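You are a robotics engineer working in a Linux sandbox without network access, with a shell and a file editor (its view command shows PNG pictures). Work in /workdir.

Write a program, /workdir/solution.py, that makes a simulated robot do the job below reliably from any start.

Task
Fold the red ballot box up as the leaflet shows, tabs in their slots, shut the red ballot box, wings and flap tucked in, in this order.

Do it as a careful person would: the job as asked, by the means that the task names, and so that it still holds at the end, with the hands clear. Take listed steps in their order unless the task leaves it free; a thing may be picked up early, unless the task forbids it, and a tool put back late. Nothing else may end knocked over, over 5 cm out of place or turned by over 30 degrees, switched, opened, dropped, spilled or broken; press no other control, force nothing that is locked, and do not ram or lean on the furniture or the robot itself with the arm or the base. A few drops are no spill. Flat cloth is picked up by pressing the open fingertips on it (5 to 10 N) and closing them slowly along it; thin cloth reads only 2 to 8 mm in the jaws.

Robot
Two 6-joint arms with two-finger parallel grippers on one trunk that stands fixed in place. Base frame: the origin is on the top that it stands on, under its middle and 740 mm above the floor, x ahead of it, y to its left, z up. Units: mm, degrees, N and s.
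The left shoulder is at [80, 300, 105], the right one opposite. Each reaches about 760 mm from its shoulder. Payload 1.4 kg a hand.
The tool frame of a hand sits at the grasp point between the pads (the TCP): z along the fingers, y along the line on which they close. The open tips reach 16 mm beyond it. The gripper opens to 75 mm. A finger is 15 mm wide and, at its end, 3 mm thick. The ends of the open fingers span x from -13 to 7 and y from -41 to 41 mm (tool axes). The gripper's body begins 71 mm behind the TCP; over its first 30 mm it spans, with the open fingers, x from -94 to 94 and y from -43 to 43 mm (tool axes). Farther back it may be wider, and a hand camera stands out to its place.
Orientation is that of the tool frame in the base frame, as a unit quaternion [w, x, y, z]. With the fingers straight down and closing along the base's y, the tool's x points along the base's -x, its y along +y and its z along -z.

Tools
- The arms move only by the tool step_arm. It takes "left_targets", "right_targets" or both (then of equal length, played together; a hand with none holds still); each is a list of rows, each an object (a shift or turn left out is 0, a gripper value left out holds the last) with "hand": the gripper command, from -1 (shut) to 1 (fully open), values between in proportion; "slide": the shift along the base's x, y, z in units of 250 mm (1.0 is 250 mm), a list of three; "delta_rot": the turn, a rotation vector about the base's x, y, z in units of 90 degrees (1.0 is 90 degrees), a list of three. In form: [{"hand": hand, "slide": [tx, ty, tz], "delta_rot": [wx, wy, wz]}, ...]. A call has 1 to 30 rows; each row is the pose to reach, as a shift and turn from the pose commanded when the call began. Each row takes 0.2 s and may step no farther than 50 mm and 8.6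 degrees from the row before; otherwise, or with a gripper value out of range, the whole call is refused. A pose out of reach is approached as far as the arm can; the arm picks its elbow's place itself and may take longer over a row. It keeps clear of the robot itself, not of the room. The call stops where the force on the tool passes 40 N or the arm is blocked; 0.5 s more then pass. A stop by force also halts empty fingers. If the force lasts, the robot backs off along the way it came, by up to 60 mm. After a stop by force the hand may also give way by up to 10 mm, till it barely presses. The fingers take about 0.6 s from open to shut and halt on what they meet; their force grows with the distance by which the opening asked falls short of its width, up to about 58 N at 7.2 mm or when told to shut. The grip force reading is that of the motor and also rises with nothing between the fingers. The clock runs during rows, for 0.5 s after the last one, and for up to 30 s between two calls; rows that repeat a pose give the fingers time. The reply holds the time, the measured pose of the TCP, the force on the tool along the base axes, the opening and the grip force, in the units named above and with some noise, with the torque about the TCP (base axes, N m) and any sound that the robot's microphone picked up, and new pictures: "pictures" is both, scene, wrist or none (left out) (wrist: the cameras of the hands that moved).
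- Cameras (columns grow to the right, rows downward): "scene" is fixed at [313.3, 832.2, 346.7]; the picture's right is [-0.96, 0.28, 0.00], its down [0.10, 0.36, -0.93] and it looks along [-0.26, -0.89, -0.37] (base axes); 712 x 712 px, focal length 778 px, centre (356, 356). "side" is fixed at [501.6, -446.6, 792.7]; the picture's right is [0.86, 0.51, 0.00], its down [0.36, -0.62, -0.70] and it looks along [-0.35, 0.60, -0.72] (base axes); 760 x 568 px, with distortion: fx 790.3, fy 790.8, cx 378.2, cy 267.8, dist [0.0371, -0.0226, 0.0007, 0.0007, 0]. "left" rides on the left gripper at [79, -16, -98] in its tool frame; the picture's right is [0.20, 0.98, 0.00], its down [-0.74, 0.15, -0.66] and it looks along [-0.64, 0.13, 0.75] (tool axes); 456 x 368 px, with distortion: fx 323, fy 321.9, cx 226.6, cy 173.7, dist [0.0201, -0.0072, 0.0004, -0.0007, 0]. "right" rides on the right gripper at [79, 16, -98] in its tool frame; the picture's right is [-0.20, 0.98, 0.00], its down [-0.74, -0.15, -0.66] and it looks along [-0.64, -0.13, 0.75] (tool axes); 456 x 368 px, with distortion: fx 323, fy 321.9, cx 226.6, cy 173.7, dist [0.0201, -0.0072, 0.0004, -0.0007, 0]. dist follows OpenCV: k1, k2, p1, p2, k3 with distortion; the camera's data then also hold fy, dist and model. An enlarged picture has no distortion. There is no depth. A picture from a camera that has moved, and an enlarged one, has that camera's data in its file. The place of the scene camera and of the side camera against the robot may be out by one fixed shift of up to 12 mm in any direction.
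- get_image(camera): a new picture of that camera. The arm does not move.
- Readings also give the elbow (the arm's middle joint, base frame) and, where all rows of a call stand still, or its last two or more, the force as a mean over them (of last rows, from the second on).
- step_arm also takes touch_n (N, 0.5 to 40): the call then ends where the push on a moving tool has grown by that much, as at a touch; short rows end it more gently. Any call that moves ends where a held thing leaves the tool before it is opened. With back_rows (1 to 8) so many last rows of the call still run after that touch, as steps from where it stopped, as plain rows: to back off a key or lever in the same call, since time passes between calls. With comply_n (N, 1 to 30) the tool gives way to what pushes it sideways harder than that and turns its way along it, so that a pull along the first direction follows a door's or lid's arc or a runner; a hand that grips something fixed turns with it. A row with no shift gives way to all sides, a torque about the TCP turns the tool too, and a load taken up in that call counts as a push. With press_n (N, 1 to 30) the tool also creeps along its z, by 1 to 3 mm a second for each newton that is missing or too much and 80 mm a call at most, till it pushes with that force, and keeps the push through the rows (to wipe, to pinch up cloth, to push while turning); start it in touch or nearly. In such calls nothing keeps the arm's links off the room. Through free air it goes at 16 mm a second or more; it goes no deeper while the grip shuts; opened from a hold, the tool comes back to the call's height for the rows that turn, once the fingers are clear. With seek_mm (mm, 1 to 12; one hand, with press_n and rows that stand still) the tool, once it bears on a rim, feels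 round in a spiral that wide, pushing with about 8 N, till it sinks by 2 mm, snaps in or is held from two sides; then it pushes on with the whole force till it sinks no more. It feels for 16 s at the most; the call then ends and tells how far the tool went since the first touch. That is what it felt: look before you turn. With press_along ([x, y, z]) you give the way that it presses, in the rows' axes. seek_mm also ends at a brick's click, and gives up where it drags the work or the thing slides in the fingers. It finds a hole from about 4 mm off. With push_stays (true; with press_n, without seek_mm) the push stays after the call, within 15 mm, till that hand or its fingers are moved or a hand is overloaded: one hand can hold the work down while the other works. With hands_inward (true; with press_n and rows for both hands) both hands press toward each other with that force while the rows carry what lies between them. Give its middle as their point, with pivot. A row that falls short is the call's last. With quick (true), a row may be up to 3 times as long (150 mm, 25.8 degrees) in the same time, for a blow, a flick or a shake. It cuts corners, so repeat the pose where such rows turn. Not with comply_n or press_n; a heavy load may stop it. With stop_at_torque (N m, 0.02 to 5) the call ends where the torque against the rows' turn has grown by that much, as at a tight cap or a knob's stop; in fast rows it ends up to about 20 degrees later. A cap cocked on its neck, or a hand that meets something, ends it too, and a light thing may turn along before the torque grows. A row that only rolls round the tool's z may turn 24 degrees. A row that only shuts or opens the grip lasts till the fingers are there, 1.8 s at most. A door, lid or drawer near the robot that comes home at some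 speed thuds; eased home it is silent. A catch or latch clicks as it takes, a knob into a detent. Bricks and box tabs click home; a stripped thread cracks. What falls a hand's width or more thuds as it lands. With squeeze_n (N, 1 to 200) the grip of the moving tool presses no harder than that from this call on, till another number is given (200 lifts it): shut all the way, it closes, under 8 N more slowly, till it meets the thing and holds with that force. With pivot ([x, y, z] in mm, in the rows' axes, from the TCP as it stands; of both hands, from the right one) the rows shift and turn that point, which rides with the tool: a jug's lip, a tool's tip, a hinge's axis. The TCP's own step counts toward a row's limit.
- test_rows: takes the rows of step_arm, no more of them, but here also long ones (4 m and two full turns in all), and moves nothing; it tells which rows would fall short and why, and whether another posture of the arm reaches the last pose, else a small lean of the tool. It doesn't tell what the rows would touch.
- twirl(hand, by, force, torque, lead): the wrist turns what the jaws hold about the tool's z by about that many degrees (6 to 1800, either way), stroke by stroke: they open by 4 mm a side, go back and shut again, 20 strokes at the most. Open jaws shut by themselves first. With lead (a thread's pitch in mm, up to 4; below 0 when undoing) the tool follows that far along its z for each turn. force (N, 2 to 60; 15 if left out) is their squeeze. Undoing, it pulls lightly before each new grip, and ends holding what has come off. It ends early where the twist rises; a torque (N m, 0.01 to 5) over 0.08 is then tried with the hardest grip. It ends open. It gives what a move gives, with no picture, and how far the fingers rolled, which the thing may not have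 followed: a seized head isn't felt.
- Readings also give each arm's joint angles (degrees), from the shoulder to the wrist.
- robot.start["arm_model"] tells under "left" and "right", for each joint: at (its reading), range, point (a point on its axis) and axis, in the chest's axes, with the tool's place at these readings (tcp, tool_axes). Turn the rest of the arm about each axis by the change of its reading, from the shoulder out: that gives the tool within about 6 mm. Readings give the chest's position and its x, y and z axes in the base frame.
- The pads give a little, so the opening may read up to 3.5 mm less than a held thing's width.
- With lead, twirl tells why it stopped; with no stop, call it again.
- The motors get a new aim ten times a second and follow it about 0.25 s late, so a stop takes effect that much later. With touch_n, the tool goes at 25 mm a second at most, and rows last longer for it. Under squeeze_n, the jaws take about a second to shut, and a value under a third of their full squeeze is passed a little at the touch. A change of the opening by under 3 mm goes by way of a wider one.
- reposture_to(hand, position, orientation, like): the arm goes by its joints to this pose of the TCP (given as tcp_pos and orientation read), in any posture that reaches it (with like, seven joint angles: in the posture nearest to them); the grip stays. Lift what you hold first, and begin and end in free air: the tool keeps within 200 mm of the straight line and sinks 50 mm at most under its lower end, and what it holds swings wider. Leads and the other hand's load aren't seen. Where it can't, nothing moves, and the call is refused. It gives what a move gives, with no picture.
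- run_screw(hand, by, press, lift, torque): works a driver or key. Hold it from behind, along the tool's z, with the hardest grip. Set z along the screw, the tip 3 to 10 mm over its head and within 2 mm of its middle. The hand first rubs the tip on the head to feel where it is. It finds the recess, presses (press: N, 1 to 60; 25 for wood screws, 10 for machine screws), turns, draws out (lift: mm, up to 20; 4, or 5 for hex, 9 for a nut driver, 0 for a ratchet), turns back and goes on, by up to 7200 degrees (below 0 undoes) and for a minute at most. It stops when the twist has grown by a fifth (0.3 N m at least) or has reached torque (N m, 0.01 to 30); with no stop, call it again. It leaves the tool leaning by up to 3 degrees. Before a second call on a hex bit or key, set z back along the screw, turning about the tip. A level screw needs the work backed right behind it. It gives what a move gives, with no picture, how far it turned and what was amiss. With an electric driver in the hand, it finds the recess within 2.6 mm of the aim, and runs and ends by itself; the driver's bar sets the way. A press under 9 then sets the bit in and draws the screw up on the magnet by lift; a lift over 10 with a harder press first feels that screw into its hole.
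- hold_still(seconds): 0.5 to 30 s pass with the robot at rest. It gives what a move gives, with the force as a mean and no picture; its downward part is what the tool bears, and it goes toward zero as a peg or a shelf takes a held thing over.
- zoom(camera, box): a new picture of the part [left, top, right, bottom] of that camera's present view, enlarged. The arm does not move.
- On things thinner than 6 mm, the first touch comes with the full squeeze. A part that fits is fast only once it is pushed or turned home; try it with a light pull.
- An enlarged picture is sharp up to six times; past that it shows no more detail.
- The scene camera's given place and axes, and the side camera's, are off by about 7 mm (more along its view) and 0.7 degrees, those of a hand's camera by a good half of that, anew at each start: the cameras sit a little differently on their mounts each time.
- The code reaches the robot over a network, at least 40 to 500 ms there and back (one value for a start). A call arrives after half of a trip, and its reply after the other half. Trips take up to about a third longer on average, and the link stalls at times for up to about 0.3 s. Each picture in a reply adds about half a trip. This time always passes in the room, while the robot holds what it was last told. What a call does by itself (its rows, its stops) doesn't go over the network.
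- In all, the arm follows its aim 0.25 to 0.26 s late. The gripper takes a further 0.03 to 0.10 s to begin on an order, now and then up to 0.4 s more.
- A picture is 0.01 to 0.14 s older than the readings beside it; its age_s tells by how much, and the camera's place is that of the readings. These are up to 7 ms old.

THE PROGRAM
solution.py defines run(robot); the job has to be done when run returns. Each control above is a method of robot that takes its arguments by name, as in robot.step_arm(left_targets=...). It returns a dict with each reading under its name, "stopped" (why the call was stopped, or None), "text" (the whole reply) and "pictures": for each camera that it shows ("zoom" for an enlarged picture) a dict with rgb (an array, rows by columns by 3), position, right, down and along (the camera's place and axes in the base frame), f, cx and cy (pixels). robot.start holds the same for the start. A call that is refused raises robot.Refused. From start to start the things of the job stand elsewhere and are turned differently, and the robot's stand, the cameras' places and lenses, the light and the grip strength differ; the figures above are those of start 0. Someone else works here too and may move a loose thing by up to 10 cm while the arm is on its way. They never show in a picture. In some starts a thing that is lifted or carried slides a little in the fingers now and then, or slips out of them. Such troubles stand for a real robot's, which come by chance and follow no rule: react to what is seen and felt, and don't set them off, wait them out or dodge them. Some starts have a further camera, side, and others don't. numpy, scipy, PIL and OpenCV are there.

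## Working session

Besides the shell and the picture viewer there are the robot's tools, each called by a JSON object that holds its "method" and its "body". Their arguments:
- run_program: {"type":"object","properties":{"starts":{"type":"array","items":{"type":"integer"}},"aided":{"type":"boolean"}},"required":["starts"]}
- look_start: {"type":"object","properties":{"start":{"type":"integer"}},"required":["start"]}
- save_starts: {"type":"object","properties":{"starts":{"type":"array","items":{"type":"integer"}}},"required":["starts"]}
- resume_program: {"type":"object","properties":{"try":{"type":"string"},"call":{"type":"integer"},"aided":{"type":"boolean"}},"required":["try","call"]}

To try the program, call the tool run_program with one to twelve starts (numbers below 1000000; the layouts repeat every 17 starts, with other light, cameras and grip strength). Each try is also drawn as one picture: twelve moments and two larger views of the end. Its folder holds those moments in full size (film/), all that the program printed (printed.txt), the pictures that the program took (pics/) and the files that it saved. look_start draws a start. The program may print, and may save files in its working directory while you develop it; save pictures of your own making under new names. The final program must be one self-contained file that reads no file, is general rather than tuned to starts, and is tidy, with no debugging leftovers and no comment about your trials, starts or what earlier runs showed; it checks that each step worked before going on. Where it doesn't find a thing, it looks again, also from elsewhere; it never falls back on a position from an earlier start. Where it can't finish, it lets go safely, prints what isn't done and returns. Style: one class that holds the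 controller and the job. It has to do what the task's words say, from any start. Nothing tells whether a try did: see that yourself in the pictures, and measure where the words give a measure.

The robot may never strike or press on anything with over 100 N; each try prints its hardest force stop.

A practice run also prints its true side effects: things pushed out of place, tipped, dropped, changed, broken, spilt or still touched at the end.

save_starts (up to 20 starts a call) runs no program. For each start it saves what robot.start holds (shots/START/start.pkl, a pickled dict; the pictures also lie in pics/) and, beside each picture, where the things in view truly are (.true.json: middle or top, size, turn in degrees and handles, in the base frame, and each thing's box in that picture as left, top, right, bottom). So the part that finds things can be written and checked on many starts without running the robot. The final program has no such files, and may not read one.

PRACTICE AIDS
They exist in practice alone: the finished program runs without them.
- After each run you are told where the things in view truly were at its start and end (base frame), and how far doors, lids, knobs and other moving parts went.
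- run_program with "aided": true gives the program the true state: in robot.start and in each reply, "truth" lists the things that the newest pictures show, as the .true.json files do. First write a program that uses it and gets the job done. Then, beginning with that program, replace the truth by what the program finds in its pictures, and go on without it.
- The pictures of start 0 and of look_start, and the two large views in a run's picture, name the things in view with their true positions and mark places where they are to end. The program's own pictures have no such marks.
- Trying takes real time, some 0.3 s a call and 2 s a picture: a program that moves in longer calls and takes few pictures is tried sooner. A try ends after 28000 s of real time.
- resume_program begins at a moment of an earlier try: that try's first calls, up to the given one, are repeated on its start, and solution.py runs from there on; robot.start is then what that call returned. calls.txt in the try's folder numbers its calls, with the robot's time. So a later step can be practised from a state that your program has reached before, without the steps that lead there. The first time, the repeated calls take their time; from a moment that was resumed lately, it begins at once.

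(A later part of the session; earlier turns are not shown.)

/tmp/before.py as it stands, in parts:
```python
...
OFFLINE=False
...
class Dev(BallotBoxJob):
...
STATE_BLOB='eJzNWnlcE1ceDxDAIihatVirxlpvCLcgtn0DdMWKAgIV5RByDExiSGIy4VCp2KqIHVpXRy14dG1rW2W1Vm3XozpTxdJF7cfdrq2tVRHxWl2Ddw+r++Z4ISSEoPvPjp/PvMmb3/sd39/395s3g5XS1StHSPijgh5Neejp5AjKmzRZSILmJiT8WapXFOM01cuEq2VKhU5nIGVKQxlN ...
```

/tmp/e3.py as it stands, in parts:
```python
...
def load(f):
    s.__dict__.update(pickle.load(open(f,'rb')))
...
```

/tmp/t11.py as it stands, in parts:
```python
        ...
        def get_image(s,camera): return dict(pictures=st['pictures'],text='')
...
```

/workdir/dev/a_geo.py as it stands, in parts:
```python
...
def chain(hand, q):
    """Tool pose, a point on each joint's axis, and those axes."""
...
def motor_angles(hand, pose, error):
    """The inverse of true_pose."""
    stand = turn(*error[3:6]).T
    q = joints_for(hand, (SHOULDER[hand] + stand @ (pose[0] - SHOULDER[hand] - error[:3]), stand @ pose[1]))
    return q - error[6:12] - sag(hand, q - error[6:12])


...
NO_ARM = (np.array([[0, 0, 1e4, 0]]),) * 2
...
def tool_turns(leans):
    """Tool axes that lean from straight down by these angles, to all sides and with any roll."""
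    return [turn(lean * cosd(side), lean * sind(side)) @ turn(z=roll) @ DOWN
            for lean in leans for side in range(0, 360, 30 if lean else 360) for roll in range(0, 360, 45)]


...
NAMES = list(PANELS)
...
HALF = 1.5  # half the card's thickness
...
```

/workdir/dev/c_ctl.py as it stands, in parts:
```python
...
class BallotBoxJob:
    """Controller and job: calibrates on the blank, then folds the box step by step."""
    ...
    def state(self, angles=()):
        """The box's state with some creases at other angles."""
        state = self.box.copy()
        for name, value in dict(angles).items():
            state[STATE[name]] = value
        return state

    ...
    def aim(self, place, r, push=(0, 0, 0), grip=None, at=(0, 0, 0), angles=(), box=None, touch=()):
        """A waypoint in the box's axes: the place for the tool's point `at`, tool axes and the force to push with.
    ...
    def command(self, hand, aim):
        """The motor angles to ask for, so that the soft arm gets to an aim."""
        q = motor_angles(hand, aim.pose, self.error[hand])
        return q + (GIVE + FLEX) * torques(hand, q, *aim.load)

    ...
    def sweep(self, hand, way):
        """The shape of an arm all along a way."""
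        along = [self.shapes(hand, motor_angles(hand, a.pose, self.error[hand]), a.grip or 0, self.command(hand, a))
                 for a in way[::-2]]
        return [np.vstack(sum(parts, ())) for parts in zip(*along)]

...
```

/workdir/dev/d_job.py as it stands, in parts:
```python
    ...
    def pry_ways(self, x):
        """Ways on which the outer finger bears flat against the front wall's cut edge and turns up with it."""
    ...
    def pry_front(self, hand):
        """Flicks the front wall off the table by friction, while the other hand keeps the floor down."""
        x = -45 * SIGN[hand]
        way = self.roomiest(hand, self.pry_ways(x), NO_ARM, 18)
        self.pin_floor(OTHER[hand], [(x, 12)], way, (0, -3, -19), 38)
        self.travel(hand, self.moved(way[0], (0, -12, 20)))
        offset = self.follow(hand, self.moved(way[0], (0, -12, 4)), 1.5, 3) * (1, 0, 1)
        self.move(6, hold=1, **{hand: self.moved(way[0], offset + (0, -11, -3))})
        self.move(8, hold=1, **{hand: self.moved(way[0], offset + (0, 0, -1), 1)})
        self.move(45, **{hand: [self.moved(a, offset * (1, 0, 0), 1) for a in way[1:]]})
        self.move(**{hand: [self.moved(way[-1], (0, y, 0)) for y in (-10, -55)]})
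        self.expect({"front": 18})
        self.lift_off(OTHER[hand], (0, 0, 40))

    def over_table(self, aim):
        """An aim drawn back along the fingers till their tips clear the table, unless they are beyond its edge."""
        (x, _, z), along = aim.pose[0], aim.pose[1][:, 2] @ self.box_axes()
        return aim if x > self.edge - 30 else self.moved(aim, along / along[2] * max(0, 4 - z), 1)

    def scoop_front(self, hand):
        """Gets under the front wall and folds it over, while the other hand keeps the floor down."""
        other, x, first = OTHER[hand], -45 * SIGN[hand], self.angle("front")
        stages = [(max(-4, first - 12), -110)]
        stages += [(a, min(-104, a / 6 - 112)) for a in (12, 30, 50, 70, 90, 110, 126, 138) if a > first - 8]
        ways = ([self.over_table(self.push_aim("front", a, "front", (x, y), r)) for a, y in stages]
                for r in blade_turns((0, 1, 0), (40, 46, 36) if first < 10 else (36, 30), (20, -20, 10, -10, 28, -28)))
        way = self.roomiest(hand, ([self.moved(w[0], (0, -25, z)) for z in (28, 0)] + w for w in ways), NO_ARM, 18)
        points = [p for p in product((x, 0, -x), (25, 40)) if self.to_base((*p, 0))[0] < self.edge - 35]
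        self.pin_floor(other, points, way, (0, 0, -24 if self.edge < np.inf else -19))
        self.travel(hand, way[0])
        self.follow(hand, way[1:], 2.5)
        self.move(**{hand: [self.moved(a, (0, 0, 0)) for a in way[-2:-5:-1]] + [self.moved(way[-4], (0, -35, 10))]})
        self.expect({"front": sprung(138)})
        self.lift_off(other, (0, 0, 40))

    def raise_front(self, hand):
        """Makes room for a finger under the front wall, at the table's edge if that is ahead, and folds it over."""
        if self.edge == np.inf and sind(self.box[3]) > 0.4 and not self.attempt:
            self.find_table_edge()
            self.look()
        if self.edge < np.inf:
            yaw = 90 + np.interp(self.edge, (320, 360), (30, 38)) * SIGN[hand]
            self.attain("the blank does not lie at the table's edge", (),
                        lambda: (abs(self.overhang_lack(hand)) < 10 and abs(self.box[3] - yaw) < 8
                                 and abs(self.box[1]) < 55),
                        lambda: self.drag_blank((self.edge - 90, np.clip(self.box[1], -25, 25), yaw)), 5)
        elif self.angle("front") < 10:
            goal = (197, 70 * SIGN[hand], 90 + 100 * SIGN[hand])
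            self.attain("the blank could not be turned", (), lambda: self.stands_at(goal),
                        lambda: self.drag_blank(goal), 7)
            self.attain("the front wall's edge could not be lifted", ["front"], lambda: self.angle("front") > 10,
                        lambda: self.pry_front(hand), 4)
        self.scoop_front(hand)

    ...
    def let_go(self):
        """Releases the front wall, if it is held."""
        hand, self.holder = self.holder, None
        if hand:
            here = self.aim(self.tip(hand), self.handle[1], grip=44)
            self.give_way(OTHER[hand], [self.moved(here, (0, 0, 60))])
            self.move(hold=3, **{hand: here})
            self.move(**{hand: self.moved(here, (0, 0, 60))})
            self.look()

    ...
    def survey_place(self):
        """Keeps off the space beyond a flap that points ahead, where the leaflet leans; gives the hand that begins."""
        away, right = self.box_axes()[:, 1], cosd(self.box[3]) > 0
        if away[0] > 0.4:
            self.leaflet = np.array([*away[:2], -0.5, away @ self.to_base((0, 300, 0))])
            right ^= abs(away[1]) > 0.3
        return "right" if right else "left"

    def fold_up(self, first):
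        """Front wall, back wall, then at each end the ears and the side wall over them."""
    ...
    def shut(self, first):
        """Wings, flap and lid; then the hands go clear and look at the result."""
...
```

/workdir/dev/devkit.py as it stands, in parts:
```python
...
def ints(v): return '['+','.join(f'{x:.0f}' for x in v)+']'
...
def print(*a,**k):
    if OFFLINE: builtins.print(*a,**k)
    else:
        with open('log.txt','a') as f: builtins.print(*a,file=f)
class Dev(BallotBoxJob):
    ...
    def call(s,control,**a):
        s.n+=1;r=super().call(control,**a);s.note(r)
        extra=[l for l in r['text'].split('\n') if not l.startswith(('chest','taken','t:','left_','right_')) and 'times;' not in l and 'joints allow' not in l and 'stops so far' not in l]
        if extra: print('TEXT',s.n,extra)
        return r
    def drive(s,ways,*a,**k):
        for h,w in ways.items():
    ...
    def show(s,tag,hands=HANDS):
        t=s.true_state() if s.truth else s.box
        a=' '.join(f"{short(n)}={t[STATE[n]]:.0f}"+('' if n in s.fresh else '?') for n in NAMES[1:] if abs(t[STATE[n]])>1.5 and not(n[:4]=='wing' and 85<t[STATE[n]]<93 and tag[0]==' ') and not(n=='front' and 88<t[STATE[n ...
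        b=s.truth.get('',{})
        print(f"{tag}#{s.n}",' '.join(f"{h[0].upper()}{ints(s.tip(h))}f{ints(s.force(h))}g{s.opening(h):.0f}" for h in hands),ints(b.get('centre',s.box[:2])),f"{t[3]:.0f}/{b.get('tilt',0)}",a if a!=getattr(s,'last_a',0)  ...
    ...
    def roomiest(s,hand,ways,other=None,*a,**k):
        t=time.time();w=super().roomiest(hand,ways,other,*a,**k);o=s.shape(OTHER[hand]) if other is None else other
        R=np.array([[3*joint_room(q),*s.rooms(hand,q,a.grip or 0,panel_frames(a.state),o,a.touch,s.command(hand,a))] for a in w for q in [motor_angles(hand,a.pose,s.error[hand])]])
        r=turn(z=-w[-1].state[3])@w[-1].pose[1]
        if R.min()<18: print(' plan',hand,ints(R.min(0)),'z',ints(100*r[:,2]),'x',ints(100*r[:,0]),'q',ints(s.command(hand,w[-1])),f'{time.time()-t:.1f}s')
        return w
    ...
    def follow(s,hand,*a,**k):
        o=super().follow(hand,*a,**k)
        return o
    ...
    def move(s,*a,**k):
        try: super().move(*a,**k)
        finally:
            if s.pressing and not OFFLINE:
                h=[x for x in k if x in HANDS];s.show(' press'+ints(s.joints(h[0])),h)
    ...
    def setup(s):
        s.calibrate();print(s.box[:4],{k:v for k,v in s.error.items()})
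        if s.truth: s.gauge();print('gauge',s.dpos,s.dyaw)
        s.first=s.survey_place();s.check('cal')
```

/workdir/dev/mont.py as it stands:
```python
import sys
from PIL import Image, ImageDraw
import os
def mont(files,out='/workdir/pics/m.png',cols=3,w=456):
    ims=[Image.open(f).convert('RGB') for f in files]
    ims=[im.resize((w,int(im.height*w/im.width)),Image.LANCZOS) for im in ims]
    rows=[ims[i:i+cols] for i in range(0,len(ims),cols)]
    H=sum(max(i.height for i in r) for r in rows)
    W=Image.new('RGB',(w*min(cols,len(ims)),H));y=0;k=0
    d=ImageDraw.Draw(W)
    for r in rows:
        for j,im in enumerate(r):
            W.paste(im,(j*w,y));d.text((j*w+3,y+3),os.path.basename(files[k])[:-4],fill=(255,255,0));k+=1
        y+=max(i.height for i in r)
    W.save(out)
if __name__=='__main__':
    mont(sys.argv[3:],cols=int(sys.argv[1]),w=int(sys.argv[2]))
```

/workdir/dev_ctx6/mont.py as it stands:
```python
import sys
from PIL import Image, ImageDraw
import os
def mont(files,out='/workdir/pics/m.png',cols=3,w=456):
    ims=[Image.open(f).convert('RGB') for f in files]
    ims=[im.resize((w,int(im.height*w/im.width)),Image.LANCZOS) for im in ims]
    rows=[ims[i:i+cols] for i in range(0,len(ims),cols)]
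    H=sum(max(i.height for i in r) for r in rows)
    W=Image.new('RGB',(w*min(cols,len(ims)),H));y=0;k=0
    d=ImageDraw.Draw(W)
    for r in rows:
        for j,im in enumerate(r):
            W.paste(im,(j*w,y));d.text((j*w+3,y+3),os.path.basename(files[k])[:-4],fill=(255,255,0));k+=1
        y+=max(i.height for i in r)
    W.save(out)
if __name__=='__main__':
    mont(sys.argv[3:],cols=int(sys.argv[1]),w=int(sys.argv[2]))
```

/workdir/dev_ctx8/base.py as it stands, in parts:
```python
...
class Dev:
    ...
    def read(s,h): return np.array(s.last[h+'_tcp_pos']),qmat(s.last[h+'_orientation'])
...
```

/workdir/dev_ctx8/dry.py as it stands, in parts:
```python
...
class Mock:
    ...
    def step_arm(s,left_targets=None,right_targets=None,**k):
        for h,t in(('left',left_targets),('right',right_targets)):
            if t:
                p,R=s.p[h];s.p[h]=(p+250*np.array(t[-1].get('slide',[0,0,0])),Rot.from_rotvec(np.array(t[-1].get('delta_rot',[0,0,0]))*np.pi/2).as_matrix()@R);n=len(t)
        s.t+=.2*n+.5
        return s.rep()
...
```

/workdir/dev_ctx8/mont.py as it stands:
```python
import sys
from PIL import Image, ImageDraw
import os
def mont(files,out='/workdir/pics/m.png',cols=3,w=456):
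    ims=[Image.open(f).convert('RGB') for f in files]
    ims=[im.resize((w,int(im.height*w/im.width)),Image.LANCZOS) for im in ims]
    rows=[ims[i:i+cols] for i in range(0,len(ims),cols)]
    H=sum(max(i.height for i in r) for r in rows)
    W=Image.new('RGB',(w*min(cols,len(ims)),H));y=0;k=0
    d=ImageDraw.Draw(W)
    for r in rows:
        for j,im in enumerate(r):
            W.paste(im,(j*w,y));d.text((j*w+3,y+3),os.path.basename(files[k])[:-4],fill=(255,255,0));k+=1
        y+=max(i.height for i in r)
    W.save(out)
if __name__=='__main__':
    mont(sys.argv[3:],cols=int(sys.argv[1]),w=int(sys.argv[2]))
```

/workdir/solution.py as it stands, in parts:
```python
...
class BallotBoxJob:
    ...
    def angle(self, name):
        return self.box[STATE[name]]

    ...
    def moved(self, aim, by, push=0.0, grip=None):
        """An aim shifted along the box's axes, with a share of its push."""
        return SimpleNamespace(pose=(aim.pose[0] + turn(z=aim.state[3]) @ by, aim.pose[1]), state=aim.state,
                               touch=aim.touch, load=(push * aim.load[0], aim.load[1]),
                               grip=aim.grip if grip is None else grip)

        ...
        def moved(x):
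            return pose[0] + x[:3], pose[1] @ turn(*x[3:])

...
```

```bash
cd /workdir; grep -v "^share\|^still\|^found" runs/078_start123/log.txt | cut -c1-140 | awk '/STEP the front wall.s edge/{p=1} p' | head -90
```

```text
STEP the front wall's edge could not be lifted ['front'] t 211.0 real 201
 press[51,9,142,-14,72,90]#107 L[43,10,6]f[0,1,6]g0 [192,-72,2] -14/0 
TEXT 108 ['stopped in row 13 (left hand): the arm was blocked; the commanded pose is now the measured one']
 press[51,9,142,-16,70,90]#108 L[45,4,12]f[-1,1,19]g0 [192,-72,2] -14/0 
Trouble: stopped in row 13 (left hand): the arm was blocked; the commanded pose is now the measured one.
look#120  [192,-71,2] -14/0 
 see x1 ag0.84 least0.58 15s 
STEP the front wall's edge could not be lifted ['front'] t 255.6 real 242
 press[51,10,141,-14,72,90]#123 L[44,11,6]f[-2,1,6]g0 [193,-76,2] -14/0 
TEXT 124 ['stopped in row 13 (left hand): the arm was blocked; the commanded pose is now the measured one']
 press[51,10,141,-15,71,90]#124 L[44,6,10]f[-1,2,20]g0 [193,-76,2] -14/0 
Trouble: stopped in row 13 (left hand): the arm was blocked; the commanded pose is now the measured one.
look#136  [193,-75,2] -14/0 
 see x1 ag0.84 least0.58 15s 
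STEP the front wall's edge could not be lifted ['front'] t 304.4 real 283
 press[51,11,140,-14,71,90]#139 L[44,11,6]f[-3,2,6]g0 [195,-80,2] -14/0 
TEXT 140 ['stopped in row 13 (left hand): the arm was blocked; the commanded pose is now the measured one']
 press[51,11,140,-15,70,90]#140 L[44,5,11]f[-1,2,19]g0 [195,-80,2] -14/0 
Trouble: stopped in row 13 (left hand): the arm was blocked; the commanded pose is now the measured one.
look#152  [194,-79,2] -15/0 
 see x1 ag0.85 least0.58 16s 
STEP the front wall's edge could not be lifted ['front'] t 353.6 real 329
 press[51,11,139,-13,72,90]#155 L[43,12,6]f[-1,1,5]g0 [195,-82,2] -15/0 
 press[51,12,140,-12,73,90]#156 L[43,9,6]f[-3,5,22]g0 [195,-82,2] -15/0 
 lack[-1,-1,-1]off[0,0,0]#158 R[46,-116,8]f[0,-0,1]g30 [195,-82,2] -15/0 
 lack[1,0,1]off[-1,-1,-1]#159 R[44,-117,5]f[-0,1,0]g30 [195,-82,2] -15/0 
look#171  [196,-83,2] -15/0 
 see x1 ag0.82 least0.54 18s 
Trouble: the front wall's edge could not be lifted.
look#179  [196,-83,2] -15/0 
 see x1 ag0.85 least0.58 18s 
STEP the front wall is not raised ['front'] t 440.0 real 414
STEP the blank could not be turned () t 440.0 real 414
 press[47,-10,137,52,87,-33]#181 R[1,-84,4]f[1,1,4]g0 [196,-83,2] -15/0 
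 press[47,-10,137,52,87,-33]#182 R[1,-85,5]f[0,-1,16]g0 [196,-83,2] -15/0 
 press[36,6,124,47,81,68]#185 L[1,176,4]f[1,-1,3]g0 [196,-83,2] -15/0 
 press[36,6,124,47,82,68]#186 L[0,173,5]f[1,0,14]g0 [196,-83,2] -15/0 
look#199  [196,-72,2] -11/0 
 see x1 ag0.84 least0.58 15s 
STEP the front wall's edge could not be lifted ['front'] t 488.0 real 467
 press[53,8,135,-7,75,49]#201 L[42,12,6]f[-0,1,6]g0 [197,-76,2] -11/0 
 press[53,9,135,-6,75,49]#202 L[41,9,6]f[0,4,21]g0 [197,-76,2] -11/0 
 lack[-0,0,-2]off[0,0,0]#204 R[45,-117,8]f[-0,-1,0]g30 [197,-76,2] -11/0 
 lack[-1,-0,-1]off[-0,0,-2]#205 R[46,-116,7]f[-1,-0,1]g30 [197,-76,2] -11/0 
 lack[-0,0,-0]off[-1,0,-3]#206 R[45,-117,6]f[-0,-0,-0]g30 [197,-76,2] -11/0 
look#218  [197,-77,2] -11/0 
 see x1 ag0.84 least0.58 20s 
STEP the front wall's edge could not be lifted ['front'] t 542.6 real 526
 press[54,10,133,-6,76,49]#220 L[44,12,6]f[-1,1,6]g0 [198,-80,2] -12/0 
 press[54,10,134,-6,75,49]#221 L[44,9,9]f[-0,2,20]g0 [198,-81,2] -12/0 
 lack[-1,-0,-3]off[0,0,0]#223 R[46,-116,9]f[-1,-0,1]g30 [198,-81,2] -12/0 
 lack[0,0,-0]off[-0,-0,-2]#224 R[45,-117,6]f[0,1,0]g30 [198,-81,2] -12/0 
look#236  [198,-80,2] -11/0 
 see x1 ag0.84 least0.58 18s 
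STEP the front wall's edge could not be lifted ['front'] t 598.8 real 581
 press[54,10,133,-6,75,49]#238 L[42,13,6]f[-1,2,5]g0 [200,-83,2] -11/0 
 press[54,11,134,-6,75,49]#239 L[41,10,7]f[-1,2,20]g0 [200,-84,2] -11/0 
 lack[-0,-0,-2]off[0,0,0]#241 R[45,-116,8]f[0,-0,0]g30 [200,-84,2] -11/0 
 lack[-0,-1,-1]off[-0,-0,-1]#242 R[45,-116,7]f[-0,1,1]g30 [200,-84,2] -11/0 
look#254  [200,-84,2] -11/0 
 see x1 ag0.85 least0.58 16s 
STEP the front wall's edge could not be lifted ['front'] t 654.0 real 629
 press[54,11,132,-7,76,50]#256 L[43,12,6]f[-1,1,6]g0 [201,-88,2] -12/0 
 press[54,12,132,-6,76,49]#257 L[42,9,6]f[-1,3,20]g0 [201,-88,2] -12/0 
 lack[0,1,0]off[0,0,0]#259 R[45,-118,6]f[1,0,-0]g30 [201,-88,2] -12/0 
look#271  [201,-88,2] -12/0 
 see x1 ag0.85 least0.58 19s 
Trouble: the front wall's edge could not be lifted.
look#279  [201,-88,2] -12/0 
 see x1 ag0.87 least0.67 15s 
STEP the front wall is not raised ['front'] t 735.7 real 711
STEP the blank could not be turned () t 735.7 real 711
 press[45,-10,137,53,86,-39]#281 R[0,-84,5]f[1,-0,6]g0 [201,-88,2] -12/0 
 press[45,-10,137,53,87,-39]#282 R[0,-85,5]f[-0,-1,17]g0 [201,-88,2] -12/0 
 press[37,5,126,46,81,72]#284 L[-2,176,4]f[0,0,6]g0 [201,-88,2] -12/0 
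 press[37,5,126,46,82,72]#285 L[-2,175,5]f[-0,-0,15]g0 [201,-88,2] -12/0 
look#297  [199,-73,2] -11/0 
 see x1 ag0.84 least0.58 15s 
STEP the front wall's edge could not be lifted ['front'] t 779.7 real 753
 press[53,9,135,-7,76,50]#299 L[43,12,6]f[-1,2,5]g0 [200,-78,2] -11/0 
 press[53,9,136,-7,76,50]#300 L[43,10,8]f[0,1,19]g0 [200,-78,2] -11/0 
 lack[-0,-1,-2]off[0,0,0]#302 R[45,-115,8]f[-0,0,1]g30 [200,-78,2] -11/0 
 lack[-1,-1,-1]off[-0,-1,-1]#303 R[46,-116,7]f[-1,-1,1]g30 [200,-78,2] -11/0 
 lack[1,1,1]off[-1,-2,-2]#304 R[44,-117,5]f[-0,0,-1]g30 [200,-78,2] -11/0 
 lack[1,1,1]off[-1,-1,-1]#305 R[44,-117,5]f[1,-0,-0]g30 [200,-78,2] -11/0 
look#317  [201,-77,2] -11/0 
 see x1 ag0.85 least0.58 19s 
STEP the front wall's edge could not be lifted ['front'] t 834.7 real 814
 press[54,9,134,-7,76,50]#319 L[41,14,6]f[-1,3,7]g0 [202,-79,2] -11/0 
 press[54,10,134,-6,76,50]#320 L[41,11,6]f[-1,4,21]g0 [202,-79,2] -11/0 
```

```bash
cd /workdir; grep -E "^STEP|^ see|^Trouble|^TEXT" runs/078_start123/log.txt | cut -c1-110 | tail -62; python3 - <<'E'
import sys
sys.path.insert(0,'dev')
from mont import mont
d='runs/077_start106/'
f=[d+'pics/'+n+'.png' for n in '192_scene 250_scene 287_scene'.split()]+[d+'film/'+n+'.png' for n in '08_357s 09_463s 10_517s'.split()]
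mont(f,cols=3,w=520)
E
```

```text
STEP the front wall's edge could not be lifted ['front'] t 779.7 real 753
 see x1 ag0.85 least0.58 19s 
STEP the front wall's edge could not be lifted ['front'] t 834.7 real 814
 see x1 ag0.84 least0.58 17s 
STEP the front wall's edge could not be lifted ['front'] t 891.3 real 865
 see x1 ag0.84 least0.58 20s 
STEP the front wall's edge could not be lifted ['front'] t 945.6 real 925
 see x1 ag0.86 least0.58 18s 
 see x1 ag0.89 least0.64 20s 
STEP the back wall is not raised ['back', 'front', 'lid', 'back ear+', 'back ear-'] t 1061.0 real 1051
 see x1 ag0.93 least0.62 7s 
 see x1 ag0.85 least0.59 55s 
STEP a side wall is not raised ['outer-', 'front ear-', 'back ear-'] t 1154.1 real 1276
STEP the front ear is not folded in ['front ear-', 'back ear-'] t 1154.1 real 1276
 see x1 ag0.85 least0.27 37s 
 see x1 ag0.78 least0.38 56s 
 see x1 ag0.80 least0.35 40s 
 see x2 ag0.85 least0.32 59s 
STEP the back ear is not folded in ['back ear-', 'front ear-'] t 1358.3 real 1726
Trouble: the left hand has no room to work.
 see x2 ag0.91 least0.26 99s 
STEP the back ear is not folded in ['back ear-', 'front ear-'] t 1416.2 real 1855
 see x1 ag0.84 least0.35 14s 
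 see x1 ag0.84 least0.42 21s 
 see x1 ag0.84 least0.35 23s 
STEP the back wall is not upright ['back'] t 1562.2 real 2032
 see x2 ag0.78 least0.50 132s 
STEP the tabs are not in their slots ['outer-', 'top-', 'inner-'] t 1629.9 real 2190
TEXT 597 ['heard: click, click']
 see x2 ag0.79 least0.47 98s 
STEP a side wall is not raised ['outer+', 'front ear+', 'back ear+'] t 1742.2 real 2384
STEP the front ear is not folded in ['front ear+', 'back ear+'] t 1742.2 real 2384
 see x1 ag0.78 least0.36 27s 
 see x1 ag0.78 least0.45 20s 
 see x2 ag0.89 least0.44 79s 
STEP the back ear is not folded in ['back ear+', 'front ear+'] t 1909.3 real 2604
 see x2 ag0.89 least0.65 75s 
TEXT 688 ["left hand out of reach, approached as far as the arm can: row 2 (row 2: the arm would meet the robo
Trouble: a pose was out of reach.
TEXT 694 ["left hand out of reach, approached as far as the arm can: row 5 (row 5: the arm would meet the robo
 see x1 ag0.77 least0.46 37s 
STEP a side wall is not raised ['outer+', 'front ear+', 'back ear+'] t 2037.8 real 2802
 see x1 ag0.77 least0.50 17s 
 see x1 ag0.82 least0.67 27s 
STEP the tabs are not in their slots ['outer+', 'top+', 'inner+'] t 2121.6 real 2918
TEXT 743 ['heard: click, click']
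 see x1 ag0.77 least0.58 17s ERR P+3
STEP a wing is not folded in ['wing+'] t 2178.6 real 3005
 see x1 ag0.77 least0.56 31s 
STEP a wing is not folded in ['wing-'] t 2225.5 real 3069
 see x2 ag0.76 least0.28 61s 
 see x2 ag0.77 least0.55 51s 
 see x2 ag0.75 least0.54 78s 
STEP the flap is not folded ['flap'] t 2415.0 real 3325
 see x1 ag0.81 least0.29 26s 
 see x1 ag0.87 least0.50 6s 
 see x1 ag0.85 least0.50 14s 
STEP the lid is not folded ['lid'] t 2514.6 real 3471
 see x1 ag0.83 least0.36 15s 
STEP the lid is not shut ['lid', 'flap'] t 2540.1 real 3516
 see x2 ag0.76 least0.22 62s 
 see x1 ag0.84 least0.26 26s 
```

View /workdir/pics/m.png

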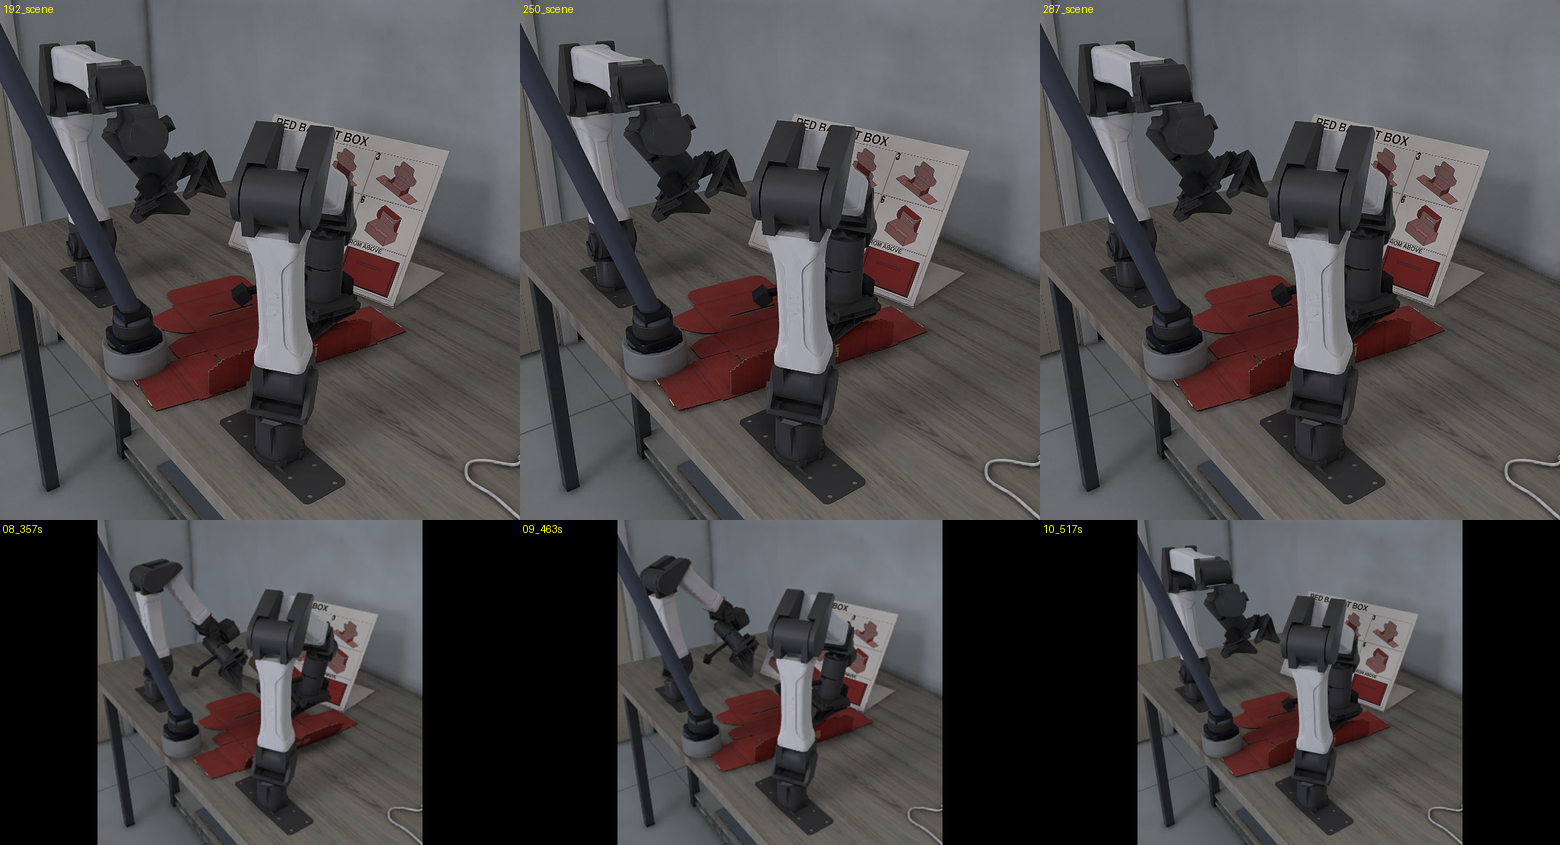

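```bash
cd /workdir; ./lg 078 123 319 400 130 | head -64; echo; ./lg 078 55 100 180 130 | grep -v "press\| see"
```

```text
 press[54,9,134,-7,76,50]#319 L[41,14,6]f[-1,3,7]g0 [202,-79,2] -11/0 
 press[54,10,134,-6,76,50]#320 L[41,11,6]f[-1,4,21]g0 [202,-79,2] -11/0 
 lack[-1,-2,-2]off[0,0,0]#322 R[46,-114,8]f[0,-0,1]g30 [202,-79,2] -11/0 
 lack[-0,-1,0]off[-1,-2,-2]#323 R[45,-116,6]f[-1,1,1]g30 [202,-79,2] -11/0 
look#335  [202,-79,2] -11/0 
 see x1 ag0.84 least0.58 17s 
STEP the front wall's edge could not be lifted ['front'] t 891.3 real 865
 press[53,10,133,-7,76,50]#337 L[42,13,6]f[-2,2,5]g0 [203,-83,2] -11/0 
 press[54,11,134,-6,76,50]#338 L[41,10,6]f[-1,3,21]g0 [203,-83,2] -11/0 
 lack[-1,-3,-2]off[0,0,0]#340 R[46,-114,8]f[0,-1,0]g30 [203,-83,2] -11/0 
 lack[1,-1,1]off[-1,-2,-1]#341 R[44,-115,6]f[1,1,1]g30 [203,-83,2] -11/0 
look#353  [203,-83,2] -11/0 F=2
 see x1 ag0.84 least0.58 20s 
STEP the front wall's edge could not be lifted ['front'] t 945.6 real 925
 press[54,11,132,-7,76,50]#355 L[43,13,6]f[-1,1,5]g0 [204,-87,2] -11/0 
 press[54,12,133,-6,77,50]#356 L[42,10,6]f[-2,4,21]g0 [204,-87,2] -11/0 
 lack[-1,-1,-2]off[0,0,0]#358 R[46,-115,9]f[1,1,1]g31 [204,-87,2] -11/0 
 lack[-0,-1,-0]off[-1,-1,-2]#359 R[45,-116,7]f[0,0,0]g31 [204,-87,2] -11/0 
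look#371  [204,-88,2] -11/0 F=15
 see x1 ag0.86 least0.58 18s 
 press[65,19,106,55,88,101]#375 L[-47,43,3]f[0,1,4]g0 [204,-88,2] -11/0 
 press[65,19,107,55,89,101]#376 L[-48,41,5]f[-0,-1,21]g0 [204,-88,2] -11/0 
 lack[-1,2,-0]off[0,0,0]#378 R[53,-161,4]f[1,-0,2]g0 [204,-88,2] -11/0 
 lack[1,1,-0]off[-1,1,-0]#379 R[51,-135,4]f[2,-0,0]g0 [204,-88,2] -11/0 
 lack[-2,1,-0]off[-0,2,-0]#380 R[49,-120,4]f[0,-1,0]g0 [204,-88,2] -11/0 
 lack[-5,3,1]off[-2,3,-0]#381 R[50,-110,15]f[4,-6,-0]g0 [205,-85,2] -10/0 F=24
 lack[-8,-1,1]off[-6,5,-0]#382 R[53,-93,32]f[4,-7,1]g0 [207,-81,2] -8/0 F=43
 lack[3,-6,-0]off[-13,5,1]#383 R[42,-71,45]f[1,-4,-1]g0 [207,-81,2] -8/0 F=68
 lack[5,0,1]off[-10,0,1]#384 R[40,-60,48]f[-0,-4,-2]g0 [207,-81,2] -8/0 F=80
 lack[6,1,0]off[-7,0,2]#385 R[39,-45,47]f[1,-4,0]g0 [207,-81,2] -7/0 F=99
 lack[6,-0,-2]off[-2,1,2]#386 R[39,-31,44]f[-0,-4,2]g0 [207,-81,2] -7/0 F=116
 lack[3,1,-2]off[3,1,-0]#387 R[42,-24,37]f[-2,-3,3]g0 [207,-81,2] -7/0 F=128
 lack[3,-0,-0]off[6,1,-1]#388 R[42,-23,35]f[-3,-2,3]g0 [207,-81,2] -7/0 F=131
 lack[2,-1,0]off[8,1,-2]#389 R[43,-22,35]f[-2,-2,2]g0 [207,-81,2] -7/0 F=132
look#397  [207,-81,2] -7/0 F=72
 see x1 ag0.89 least0.64 20s 
STEP the back wall is not raised ['back', 'front', 'lid', 'back ear+', 'back ear-'] t 1061.0 real 1051
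 lack[-2,0,-2]off[0,0,0]#399 R[2,-69,26]f[-0,1,0]g44 [207,-81,2] -7/0 
 lack[-1,0,0]off[-2,0,-1]#400 R[1,-69,24]f[0,-1,1]g44 [207,-81,2] -7/0 

look#103  [193,-69,2] -13/0 
STEP the front wall's edge could not be lifted ['front'] t 226.0 real 209
TEXT 107 ['stopped in row 13 (left hand): the arm was blocked; the commanded pose is now the measured one']
Trouble: stopped in row 13 (left hand): the arm was blocked; the commanded pose is now the measured one.
look#119  [194,-73,2] -13/0 
STEP the front wall's edge could not be lifted ['front'] t 272.1 real 249
TEXT 123 ['stopped in row 13 (left hand): the arm was blocked; the commanded pose is now the measured one']
Trouble: stopped in row 13 (left hand): the arm was blocked; the commanded pose is now the measured one.
look#135  [196,-78,2] -13/0 
STEP the front wall's edge could not be lifted ['front'] t 322.1 real 291
 lack[0,1,-2]off[0,0,0]#140 R[45,-118,8]f[-1,1,1]g30 [197,-82,2] -14/0 
 lack[-0,0,0]off[0,1,-2]#141 R[45,-117,6]f[-0,1,0]g30 [197,-82,2] -14/0 
look#153  [197,-82,2] -14/0 
STEP the front wall's edge could not be lifted ['front'] t 377.9 real 381
 lack[-0,-0,-2]off[0,0,0]#158 R[45,-116,8]f[1,1,1]g30 [198,-86,2] -14/0 
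 lack[-0,-0,-2]off[-0,-0,-1]#159 R[45,-116,8]f[0,-0,0]g30 [198,-86,2] -14/0 
 lack[-0,-0,1]off[-0,-0,-3]#160 R[45,-116,6]f[-1,1,1]g30 [198,-86,2] -14/0 
look#172  [198,-86,2] -14/0 
Trouble: the front wall's edge could not be lifted.
look#180  [198,-86,2] -14/0 
STEP the front wall is not raised ['front'] t 517.2 real 565
STEP the blank could not be turned () t 517.2 real 565
```

```bash
cd /workdir; ls runs/078_start123 | grep ck_ | head -4; grep -n "def tool_turns" -A8 dev/a_geo.py; cat > /tmp/p1.py <<'E'
import sys,pickle,glob
src=''.join(open(f'/workdir/dev/{n}.py').read() for n in('a_geo','b_vis','c_ctl','d_job','devkit'))
exec(src);OFFLINE=True
for f in sys.argv[1:]:
    s=Dev.__new__(Dev);s.__dict__.update(pickle.load(open(f,'rb')));print(f,s.box[:4])
    hand='right';x=45
    way=BallotBoxJob.roomiest(s,hand,s.pry_ways(x),NO_ARM,18);other=s.sweep(hand,way[-3:])
    for r in tool_turns((0,20,35,45)):
        w=[s.aim((x,12,2*HALF+6*abs(r[2,0])),r,(0,-3,-19),0,angles=a,touch=['floor']) for a in({},zip(NAMES[1:],way[-1].state[6:]))]
        room=s.room('left',w,other,20)
        if room>20:
            q=motor_angles('left',w[0].pose,s.error['left']);c=s.command('left',w[0])
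            print(round(room),ints(100*r[:,2]),ints(q),ints(c),round(np.linalg.norm(chain('left',c)[0][0]-chain('left',q)[0][0])))
E
python3 /tmp/p1.py runs/078_start123/ck_105.pkl runs/078_start123/ck_199.pkl 2>&1 | tail -40; ls runs/078_start123/ck_1*
```

```text
ck_052.pkl
ck_068.pkl
ck_086.pkl
ck_104.pkl
251:def tool_turns(leans):
252-    """Tool axes that lean from straight down by these angles, to all sides and with any roll."""
253-    return [turn(lean * cosd(side), lean * sind(side)) @ turn(z=roll) @ DOWN
254-            for lean in leans for side in range(0, 360, 30 if lean else 360) for roll in range(0, 360, 45)]
255-
256-
257-def blade_turns(inward, leans, slants=(0, 20, -20, 40, -40)):
258-    """Tool axes whose flat side faces a direction, leaning back from it and slanting across it."""
259-    inward, across = np.array(inward), np.cross(inward, (0, 0, 1))
Traceback (most recent call last):
  File "/tmp/p1.py", line 5, in <module>
    s=Dev.__new__(Dev);s.__dict__.update(pickle.load(open(f,'rb')));print(f,s.box[:4])
                                                     ~~~~^^^^^^^^
FileNotFoundError: [Errno 2] No such file or directory: 'runs/078_start123/ck_105.pkl'
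runs/078_start123/ck_104.pkl
runs/078_start123/ck_120.pkl
runs/078_start123/ck_136.pkl
runs/078_start123/ck_152.pkl
runs/078_start123/ck_179.pkl
runs/078_start123/ck_199.pkl
```

```bash
cd /workdir; timeout 200 python3 /tmp/p1.py runs/078_start123/ck_104.pkl runs/078_start123/ck_199.pkl 2>&1 | tail -60
```

```text
runs/078_start123/ck_104.pkl [191.7 -68.2   0.  346.2]
runs/078_start123/ck_199.pkl [197.2 -72.8   0.  348.7]
```

```bash
cd /workdir; sed -i 's/other,20)/other,4)/; s/room>20/room>4/' /tmp/p1.py; timeout 200 python3 /tmp/p1.py runs/078_start123/ck_104.pkl runs/078_start123/ck_199.pkl 2>&1 | tail -60
```

```text
runs/078_start123/ck_104.pkl [191.7 -68.2   0.  346.2]
8 [50,-29,-82] [62,7,132,7,98,93] [63,12,137,23,98,90] 142
7 [-0,-71,-71] [55,8,131,6,56,-81] [56,14,136,21,61,-79] 133
15 [35,-61,-71] [53,8,135,-8,73,47] [53,14,140,8,79,44] 139
19 [35,-61,-71] [50,9,142,-15,72,90] [51,15,147,4,79,87] 150
11 [35,-61,-71] [68,4,143,-13,84,-76] [69,10,147,7,79,-73] 164
5 [35,-61,-71] [58,7,132,-4,77,7] [59,13,137,11,79,6] 138
runs/078_start123/ck_199.pkl [197.2 -72.8   0.  348.7]
4 [-29,-50,-82] [43,33,99,47,53,79] [44,39,102,44,70,79] 93
8 [50,-29,-82] [63,8,131,8,100,95] [63,13,136,23,99,92] 142
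11 [-0,-71,-71] [55,9,131,5,57,-79] [56,14,136,19,62,-76] 136
20 [35,-61,-71] [53,9,135,-8,75,49] [54,14,140,8,81,46] 142
19 [35,-61,-71] [51,9,142,-15,74,93] [51,15,146,3,81,89] 154
10 [35,-61,-71] [68,6,141,-13,86,-74] [69,11,146,6,81,-71] 163
5 [35,-61,-71] [59,7,132,-5,79,8] [59,13,136,11,81,8] 140
```

```bash
cd /workdir; python3 - <<'E'
p='/workdir/dev/d_job.py';s=open(p).read()
def rep(a,b):
    global s
    assert s.count(a)==1,a
    s=s.replace(a,b)
rep("way, (0, -3, -19), 38)","way, (0, -4, -18), 38)")
rep("self.moved(way[0], offset + (0, 0, -1), 1)})","self.moved(way[0], offset + (0, 0, -3 - self.attempt), 1)})")
rep("max(0, 4 - z), 1)","max(0, 6 - z), 1)")
rep("""        self.follow(hand, way[1:], 2.5)
        self.move(**{hand: [self.moved(a, (0, 0, 0)) for a in way[-2:-5:-1]]""","""        offset = self.follow(hand, way[1:4], 0, 0, free=(1, 1, self.edge < np.inf))  # the tips would jam on the table
        self.follow(hand, way[4:], 2.5, offset=offset)
        self.move(**{hand: [self.moved(a, (0, 0, 0)) for a in way[-2:-5:-1]]""")
rep("""lambda: self.angle("front") > 10,
                        lambda: self.pry_front(hand), 4)""","""lambda: self.angle("front") > 11,
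                        lambda: self.pry_front(hand), 5)""")
rep("""elif self.angle("front") < 10:""","""elif self.angle("front") <= 11:""")
rep("""        self.move(**{hand: self.moved(here, (0, 0, 60))})
        upright, aslant""","""        self.move(**{hand: self.moved(here, (0, 0, 65))})
        self.move(hold=2, **{hand: self.moved(here, (0, 0, 65), grip=0)})
        upright, aslant""")
open(p,'w').write(s)
p='/workdir/dev/devkit.py';s=open(p).read()
rep("        if extra: print('TEXT',s.n,extra)\n","        if extra: print('TEXT',s.n,extra)\n        if r.get('stopped') and not OFFLINE: s.show(' STOP')\n")
open(p,'w').write(s)
E
cat > dev/exp.py <<'E'
class Enough(Exception): pass
class Short(Dev):
    def fold_side(s,hand): raise Enough()
    def raise_back(s,hand):
        s.loud=1
        try: super().raise_back(hand)
        finally: s.loud=0
    loud=0
    def drive(s,ways,*a,**k):
        super().drive(ways,*a,**k)
        if s.loud: s.show('  mv',list(ways))
def probe(robot):
    def tell(r):
        builtins.print({k:r[k] for k in('t','right_tcp_pos','right_gripper_width','right_contact_force','left_tcp_pos','left_contact_force')})
        builtins.print([(x['name'][15:],x['centre'],x.get('now'),x.get('tilt')) for x in r.get('truth') or [] if x['name'][15:] in('','front wall','back wall','tuck flap') and x['name'].startswith('red')])
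    tell(robot.start)
    for c in('scene','side','left','right'): r=robot.get_image(camera=c)
    r=robot.step_arm(right_targets=[{}],pictures='both');tell(r)
def run(robot):
    if robot.start['t']>50: return probe(robot)
    s=Short(robot)
    try:
        if not STATE_BLOB: s.setup()
        if OFFLINE: s.first=s.survey_place()
        s.fold_up(s.first);s.shut(s.first);end='DONE'
    except Enough: end='ENOUGH'
    except Unfinished as e: end='UNFINISHED '+str(e)
    except Exception: print(traceback.format_exc());end='CRASH'
    print(end);builtins.print(end,'n',s.n,'t',s.reading['t'],'real',round(time.time()-s.t0))
E
./mk; python3 -c "import solution"
```

```text
(no output)
```

{"method": "resume_program", "body": {"try": "077_start106", "call": 226, "aided": true}}

```text
start 106: the program ran to its end; ended at 460 s after 5 calls; force stops 0; side effects: ballot box front is still touched; ballot box flap is still touched; picture: runs/079_start106/film.png
truly, at the start (base frame, mm): red ballot box middle [127.0, 11.0, 2.0], turned -83.0 degrees; red ballot box left lid wing middle [287.0, 142.0, 2.0], turned to 0.0 degrees (shut 90.0, open 0.0); red ballot box left back ear middle [198.0, 141.0, 2.0], turned to 0.0 degrees (shut 90.0, open 0.0); loudspeaker middle [463.0, -500.0, 76.0], turned -90.0 degrees; white plug middle [335.0, -501.0, 7.0], turned -90.0 degrees; red ballot box left inner wall middle [103.0, 209.0, 2.0], turned to 0.0 degrees (shut 90.0, open 0.0); red ballot box right lid wing middle [314.0, -77.0, 2.0], turned to 0.0 degrees (shut 90.0, open 0.0); red ballot box left wall top middle [107.0, 175.0, 2.0], turned to 0.0 degrees (shut 90.0, open 0.0); ballot box leaflet middle [511.0, 115.0, 133.0], turned -77.0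 degrees; red ballot box left outer wall middle [111.0, 140.0, 2.0], turned to -0.0 degrees (shut 90.0, open 0.0); red ballot box right back ear middle [227.0, -97.0, 2.0], turned to -0.0 degrees (shut 90.0, open 0.0); red ballot box lid middle [301.0, 32.0, 2.0], turned to -0.0 degrees (shut 90.0, open 0.0); red ballot box tuck flap middle [382.0, 42.0, 2.0], turned to -0.0 degrees (shut 90.0, open 0.0); red ballot box right inner wall middle [151.0, -186.0, 2.0], turned to 0.0 degrees (shut 90.0, open 0.0); red ballot box right wall top middle [147.0, -152.0, 2.0], turned to 0.0 degrees (shut 90.0, open 0.0); red ballot box back wall middle [214.0, 22.0, 2.0], turned to -0.0 degrees (shut 90.0, open 0.0)
truly, at the end (base frame, mm): red ballot box middle [222.0, -98.0, 2.0], turned -5.0 degrees; red ballot box front wall middle [216.0, -156.0, 33.0], turned to 86.4 degrees (shut 90.0, open 0.0); red ballot box tuck flap middle [246.0, 158.0, 9.0], turned to 2.0 degrees (shut 90.0, open 0.0); red ballot box left front ear middle [97.0, -144.0, 32.0], turned to 1.2 degrees (shut 90.0, open 0.0); red ballot box right front ear middle [336.0, -168.0, 32.0], turned to 0.2 degrees (shut 90.0, open 0.0); red ballot box lid middle [239.0, 76.0, 5.0], turned to 1.8 degrees (shut 90.0, open 0.0); red ballot box right lid wing middle [348.0, 65.0, 5.0], turned to 1.0 degrees (shut 90.0, open 0.0); red ballot box left outer wall middle [93.0, -86.0, 2.0], turned to 0.2 degrees (shut 90.0, open 0.0); red ballot box right outer wall middle [351.0, -111.0, 2.0], turned to 0.3 degrees (shut 90.0, open 0.0); red ballot box back wall middle [230.0, -10.0, 2.0], turned to 0.7 degrees (shut 90.0, open 0.0); red ballot box left wall top middle [58.0, -83.0, 2.0], turned to 0.3 degrees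 (shut 90.0, open 0.0); red ballot box right wall top middle [386.0, -114.0, 2.0], turned to 0.5 degrees (shut 90.0, open 0.0); red ballot box left back ear middle [111.0, -1.0, 2.0], turned to 1.3 degrees (shut 90.0, open 0.0); red ballot box right back ear middle [350.0, -23.0, 2.0], turned to 0.7 degrees (shut 90.0, open 0.0); red ballot box left lid wing middle [129.0, 86.0, 5.0], turned to 1.3 degrees (shut 90.0, open 0.0); red ballot box left inner wall middle [24.0, -79.0, 2.0], turned to 0.5 degrees (shut 90.0, open 0.0)
truly, parts that move: red ballot box left lid wing turns from 90 (shut) to 0 (open) degrees: 0 at the start, 0 to 1.4 on the way, 1.3 at the end; red ballot box left back ear turns from 90 (shut) to 0 (open) degrees: 0 at the start, -0.1 to 1.4 on the way, 1.3 at the end; red ballot box left inner wall turns from 90 (shut) to 0 (open) degrees: 0 at the start, 0 to 1.5 on the way, 0.5 at the end; red ballot box right lid wing turns from 90 (shut) to 0 (open) degrees: 0 at the start, 0 to 1.1 on the way, 1 at the end; red ballot box left wall top turns from 90 (shut) to 0 (open) degrees: 0 at the start, -0.1 to 5.4 on the way, 0.3 at the end; red ballot box left outer wall turns from 90 (shut) to 0 (open) degrees: -0 at the start, -0 to 2.7 on the way, 0.2 at the end; red ballot box right back ear turns from 90 (shut) to 0 (open) degrees: -0 at the start, -0 to 1 on the way, 0.7 at the end; red ballot box lid turns from 90 (shut) to 0 (open) degrees: -0 at the start, -0.1 to 3.4 on the way, 1.8 at the end
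{'t': 457.9, 'right_tcp_pos': [219.3, -170.5, 67.5], 'right_gripper_width': 2.4, 'right_contact_force': [-3.0, -5.9, 20.5], 'left_tcp_pos': [299.4, 191.5, 21.0], 'left_contact_force': [2.5, 6.8, -1.3]}
[('', [222.0, -98.0, 2.0], None, 0), ('front wall', [216.0, -157.0, 33.0], 86.1, None), ('tuck flap', [246.0, 158.0, 9.0], 2.0, None), ('back wall', [230.0, -10.0, 2.0], 0.7, None)]
{'t': 459.5, 'right_tcp_pos': [219.3, -170.1, 67.6], 'right_gripper_width': 2.4, 'right_contact_force': [-2.7, -6.3, 21.0], 'left_tcp_pos': [299.5, 191.5, 21.1], 'left_contact_force': [3.3, 7.1, -1.1]}
[('', [222.0, -98.0, 2.0], None, 0), ('front wall', [216.0, -156.0, 33.0], 86.4, None), ('tuck flap', [246.0, 158.0, 9.0], 2.0, None), ('back wall', [230.0, -10.0, 2.0], 0.7, None)]
```

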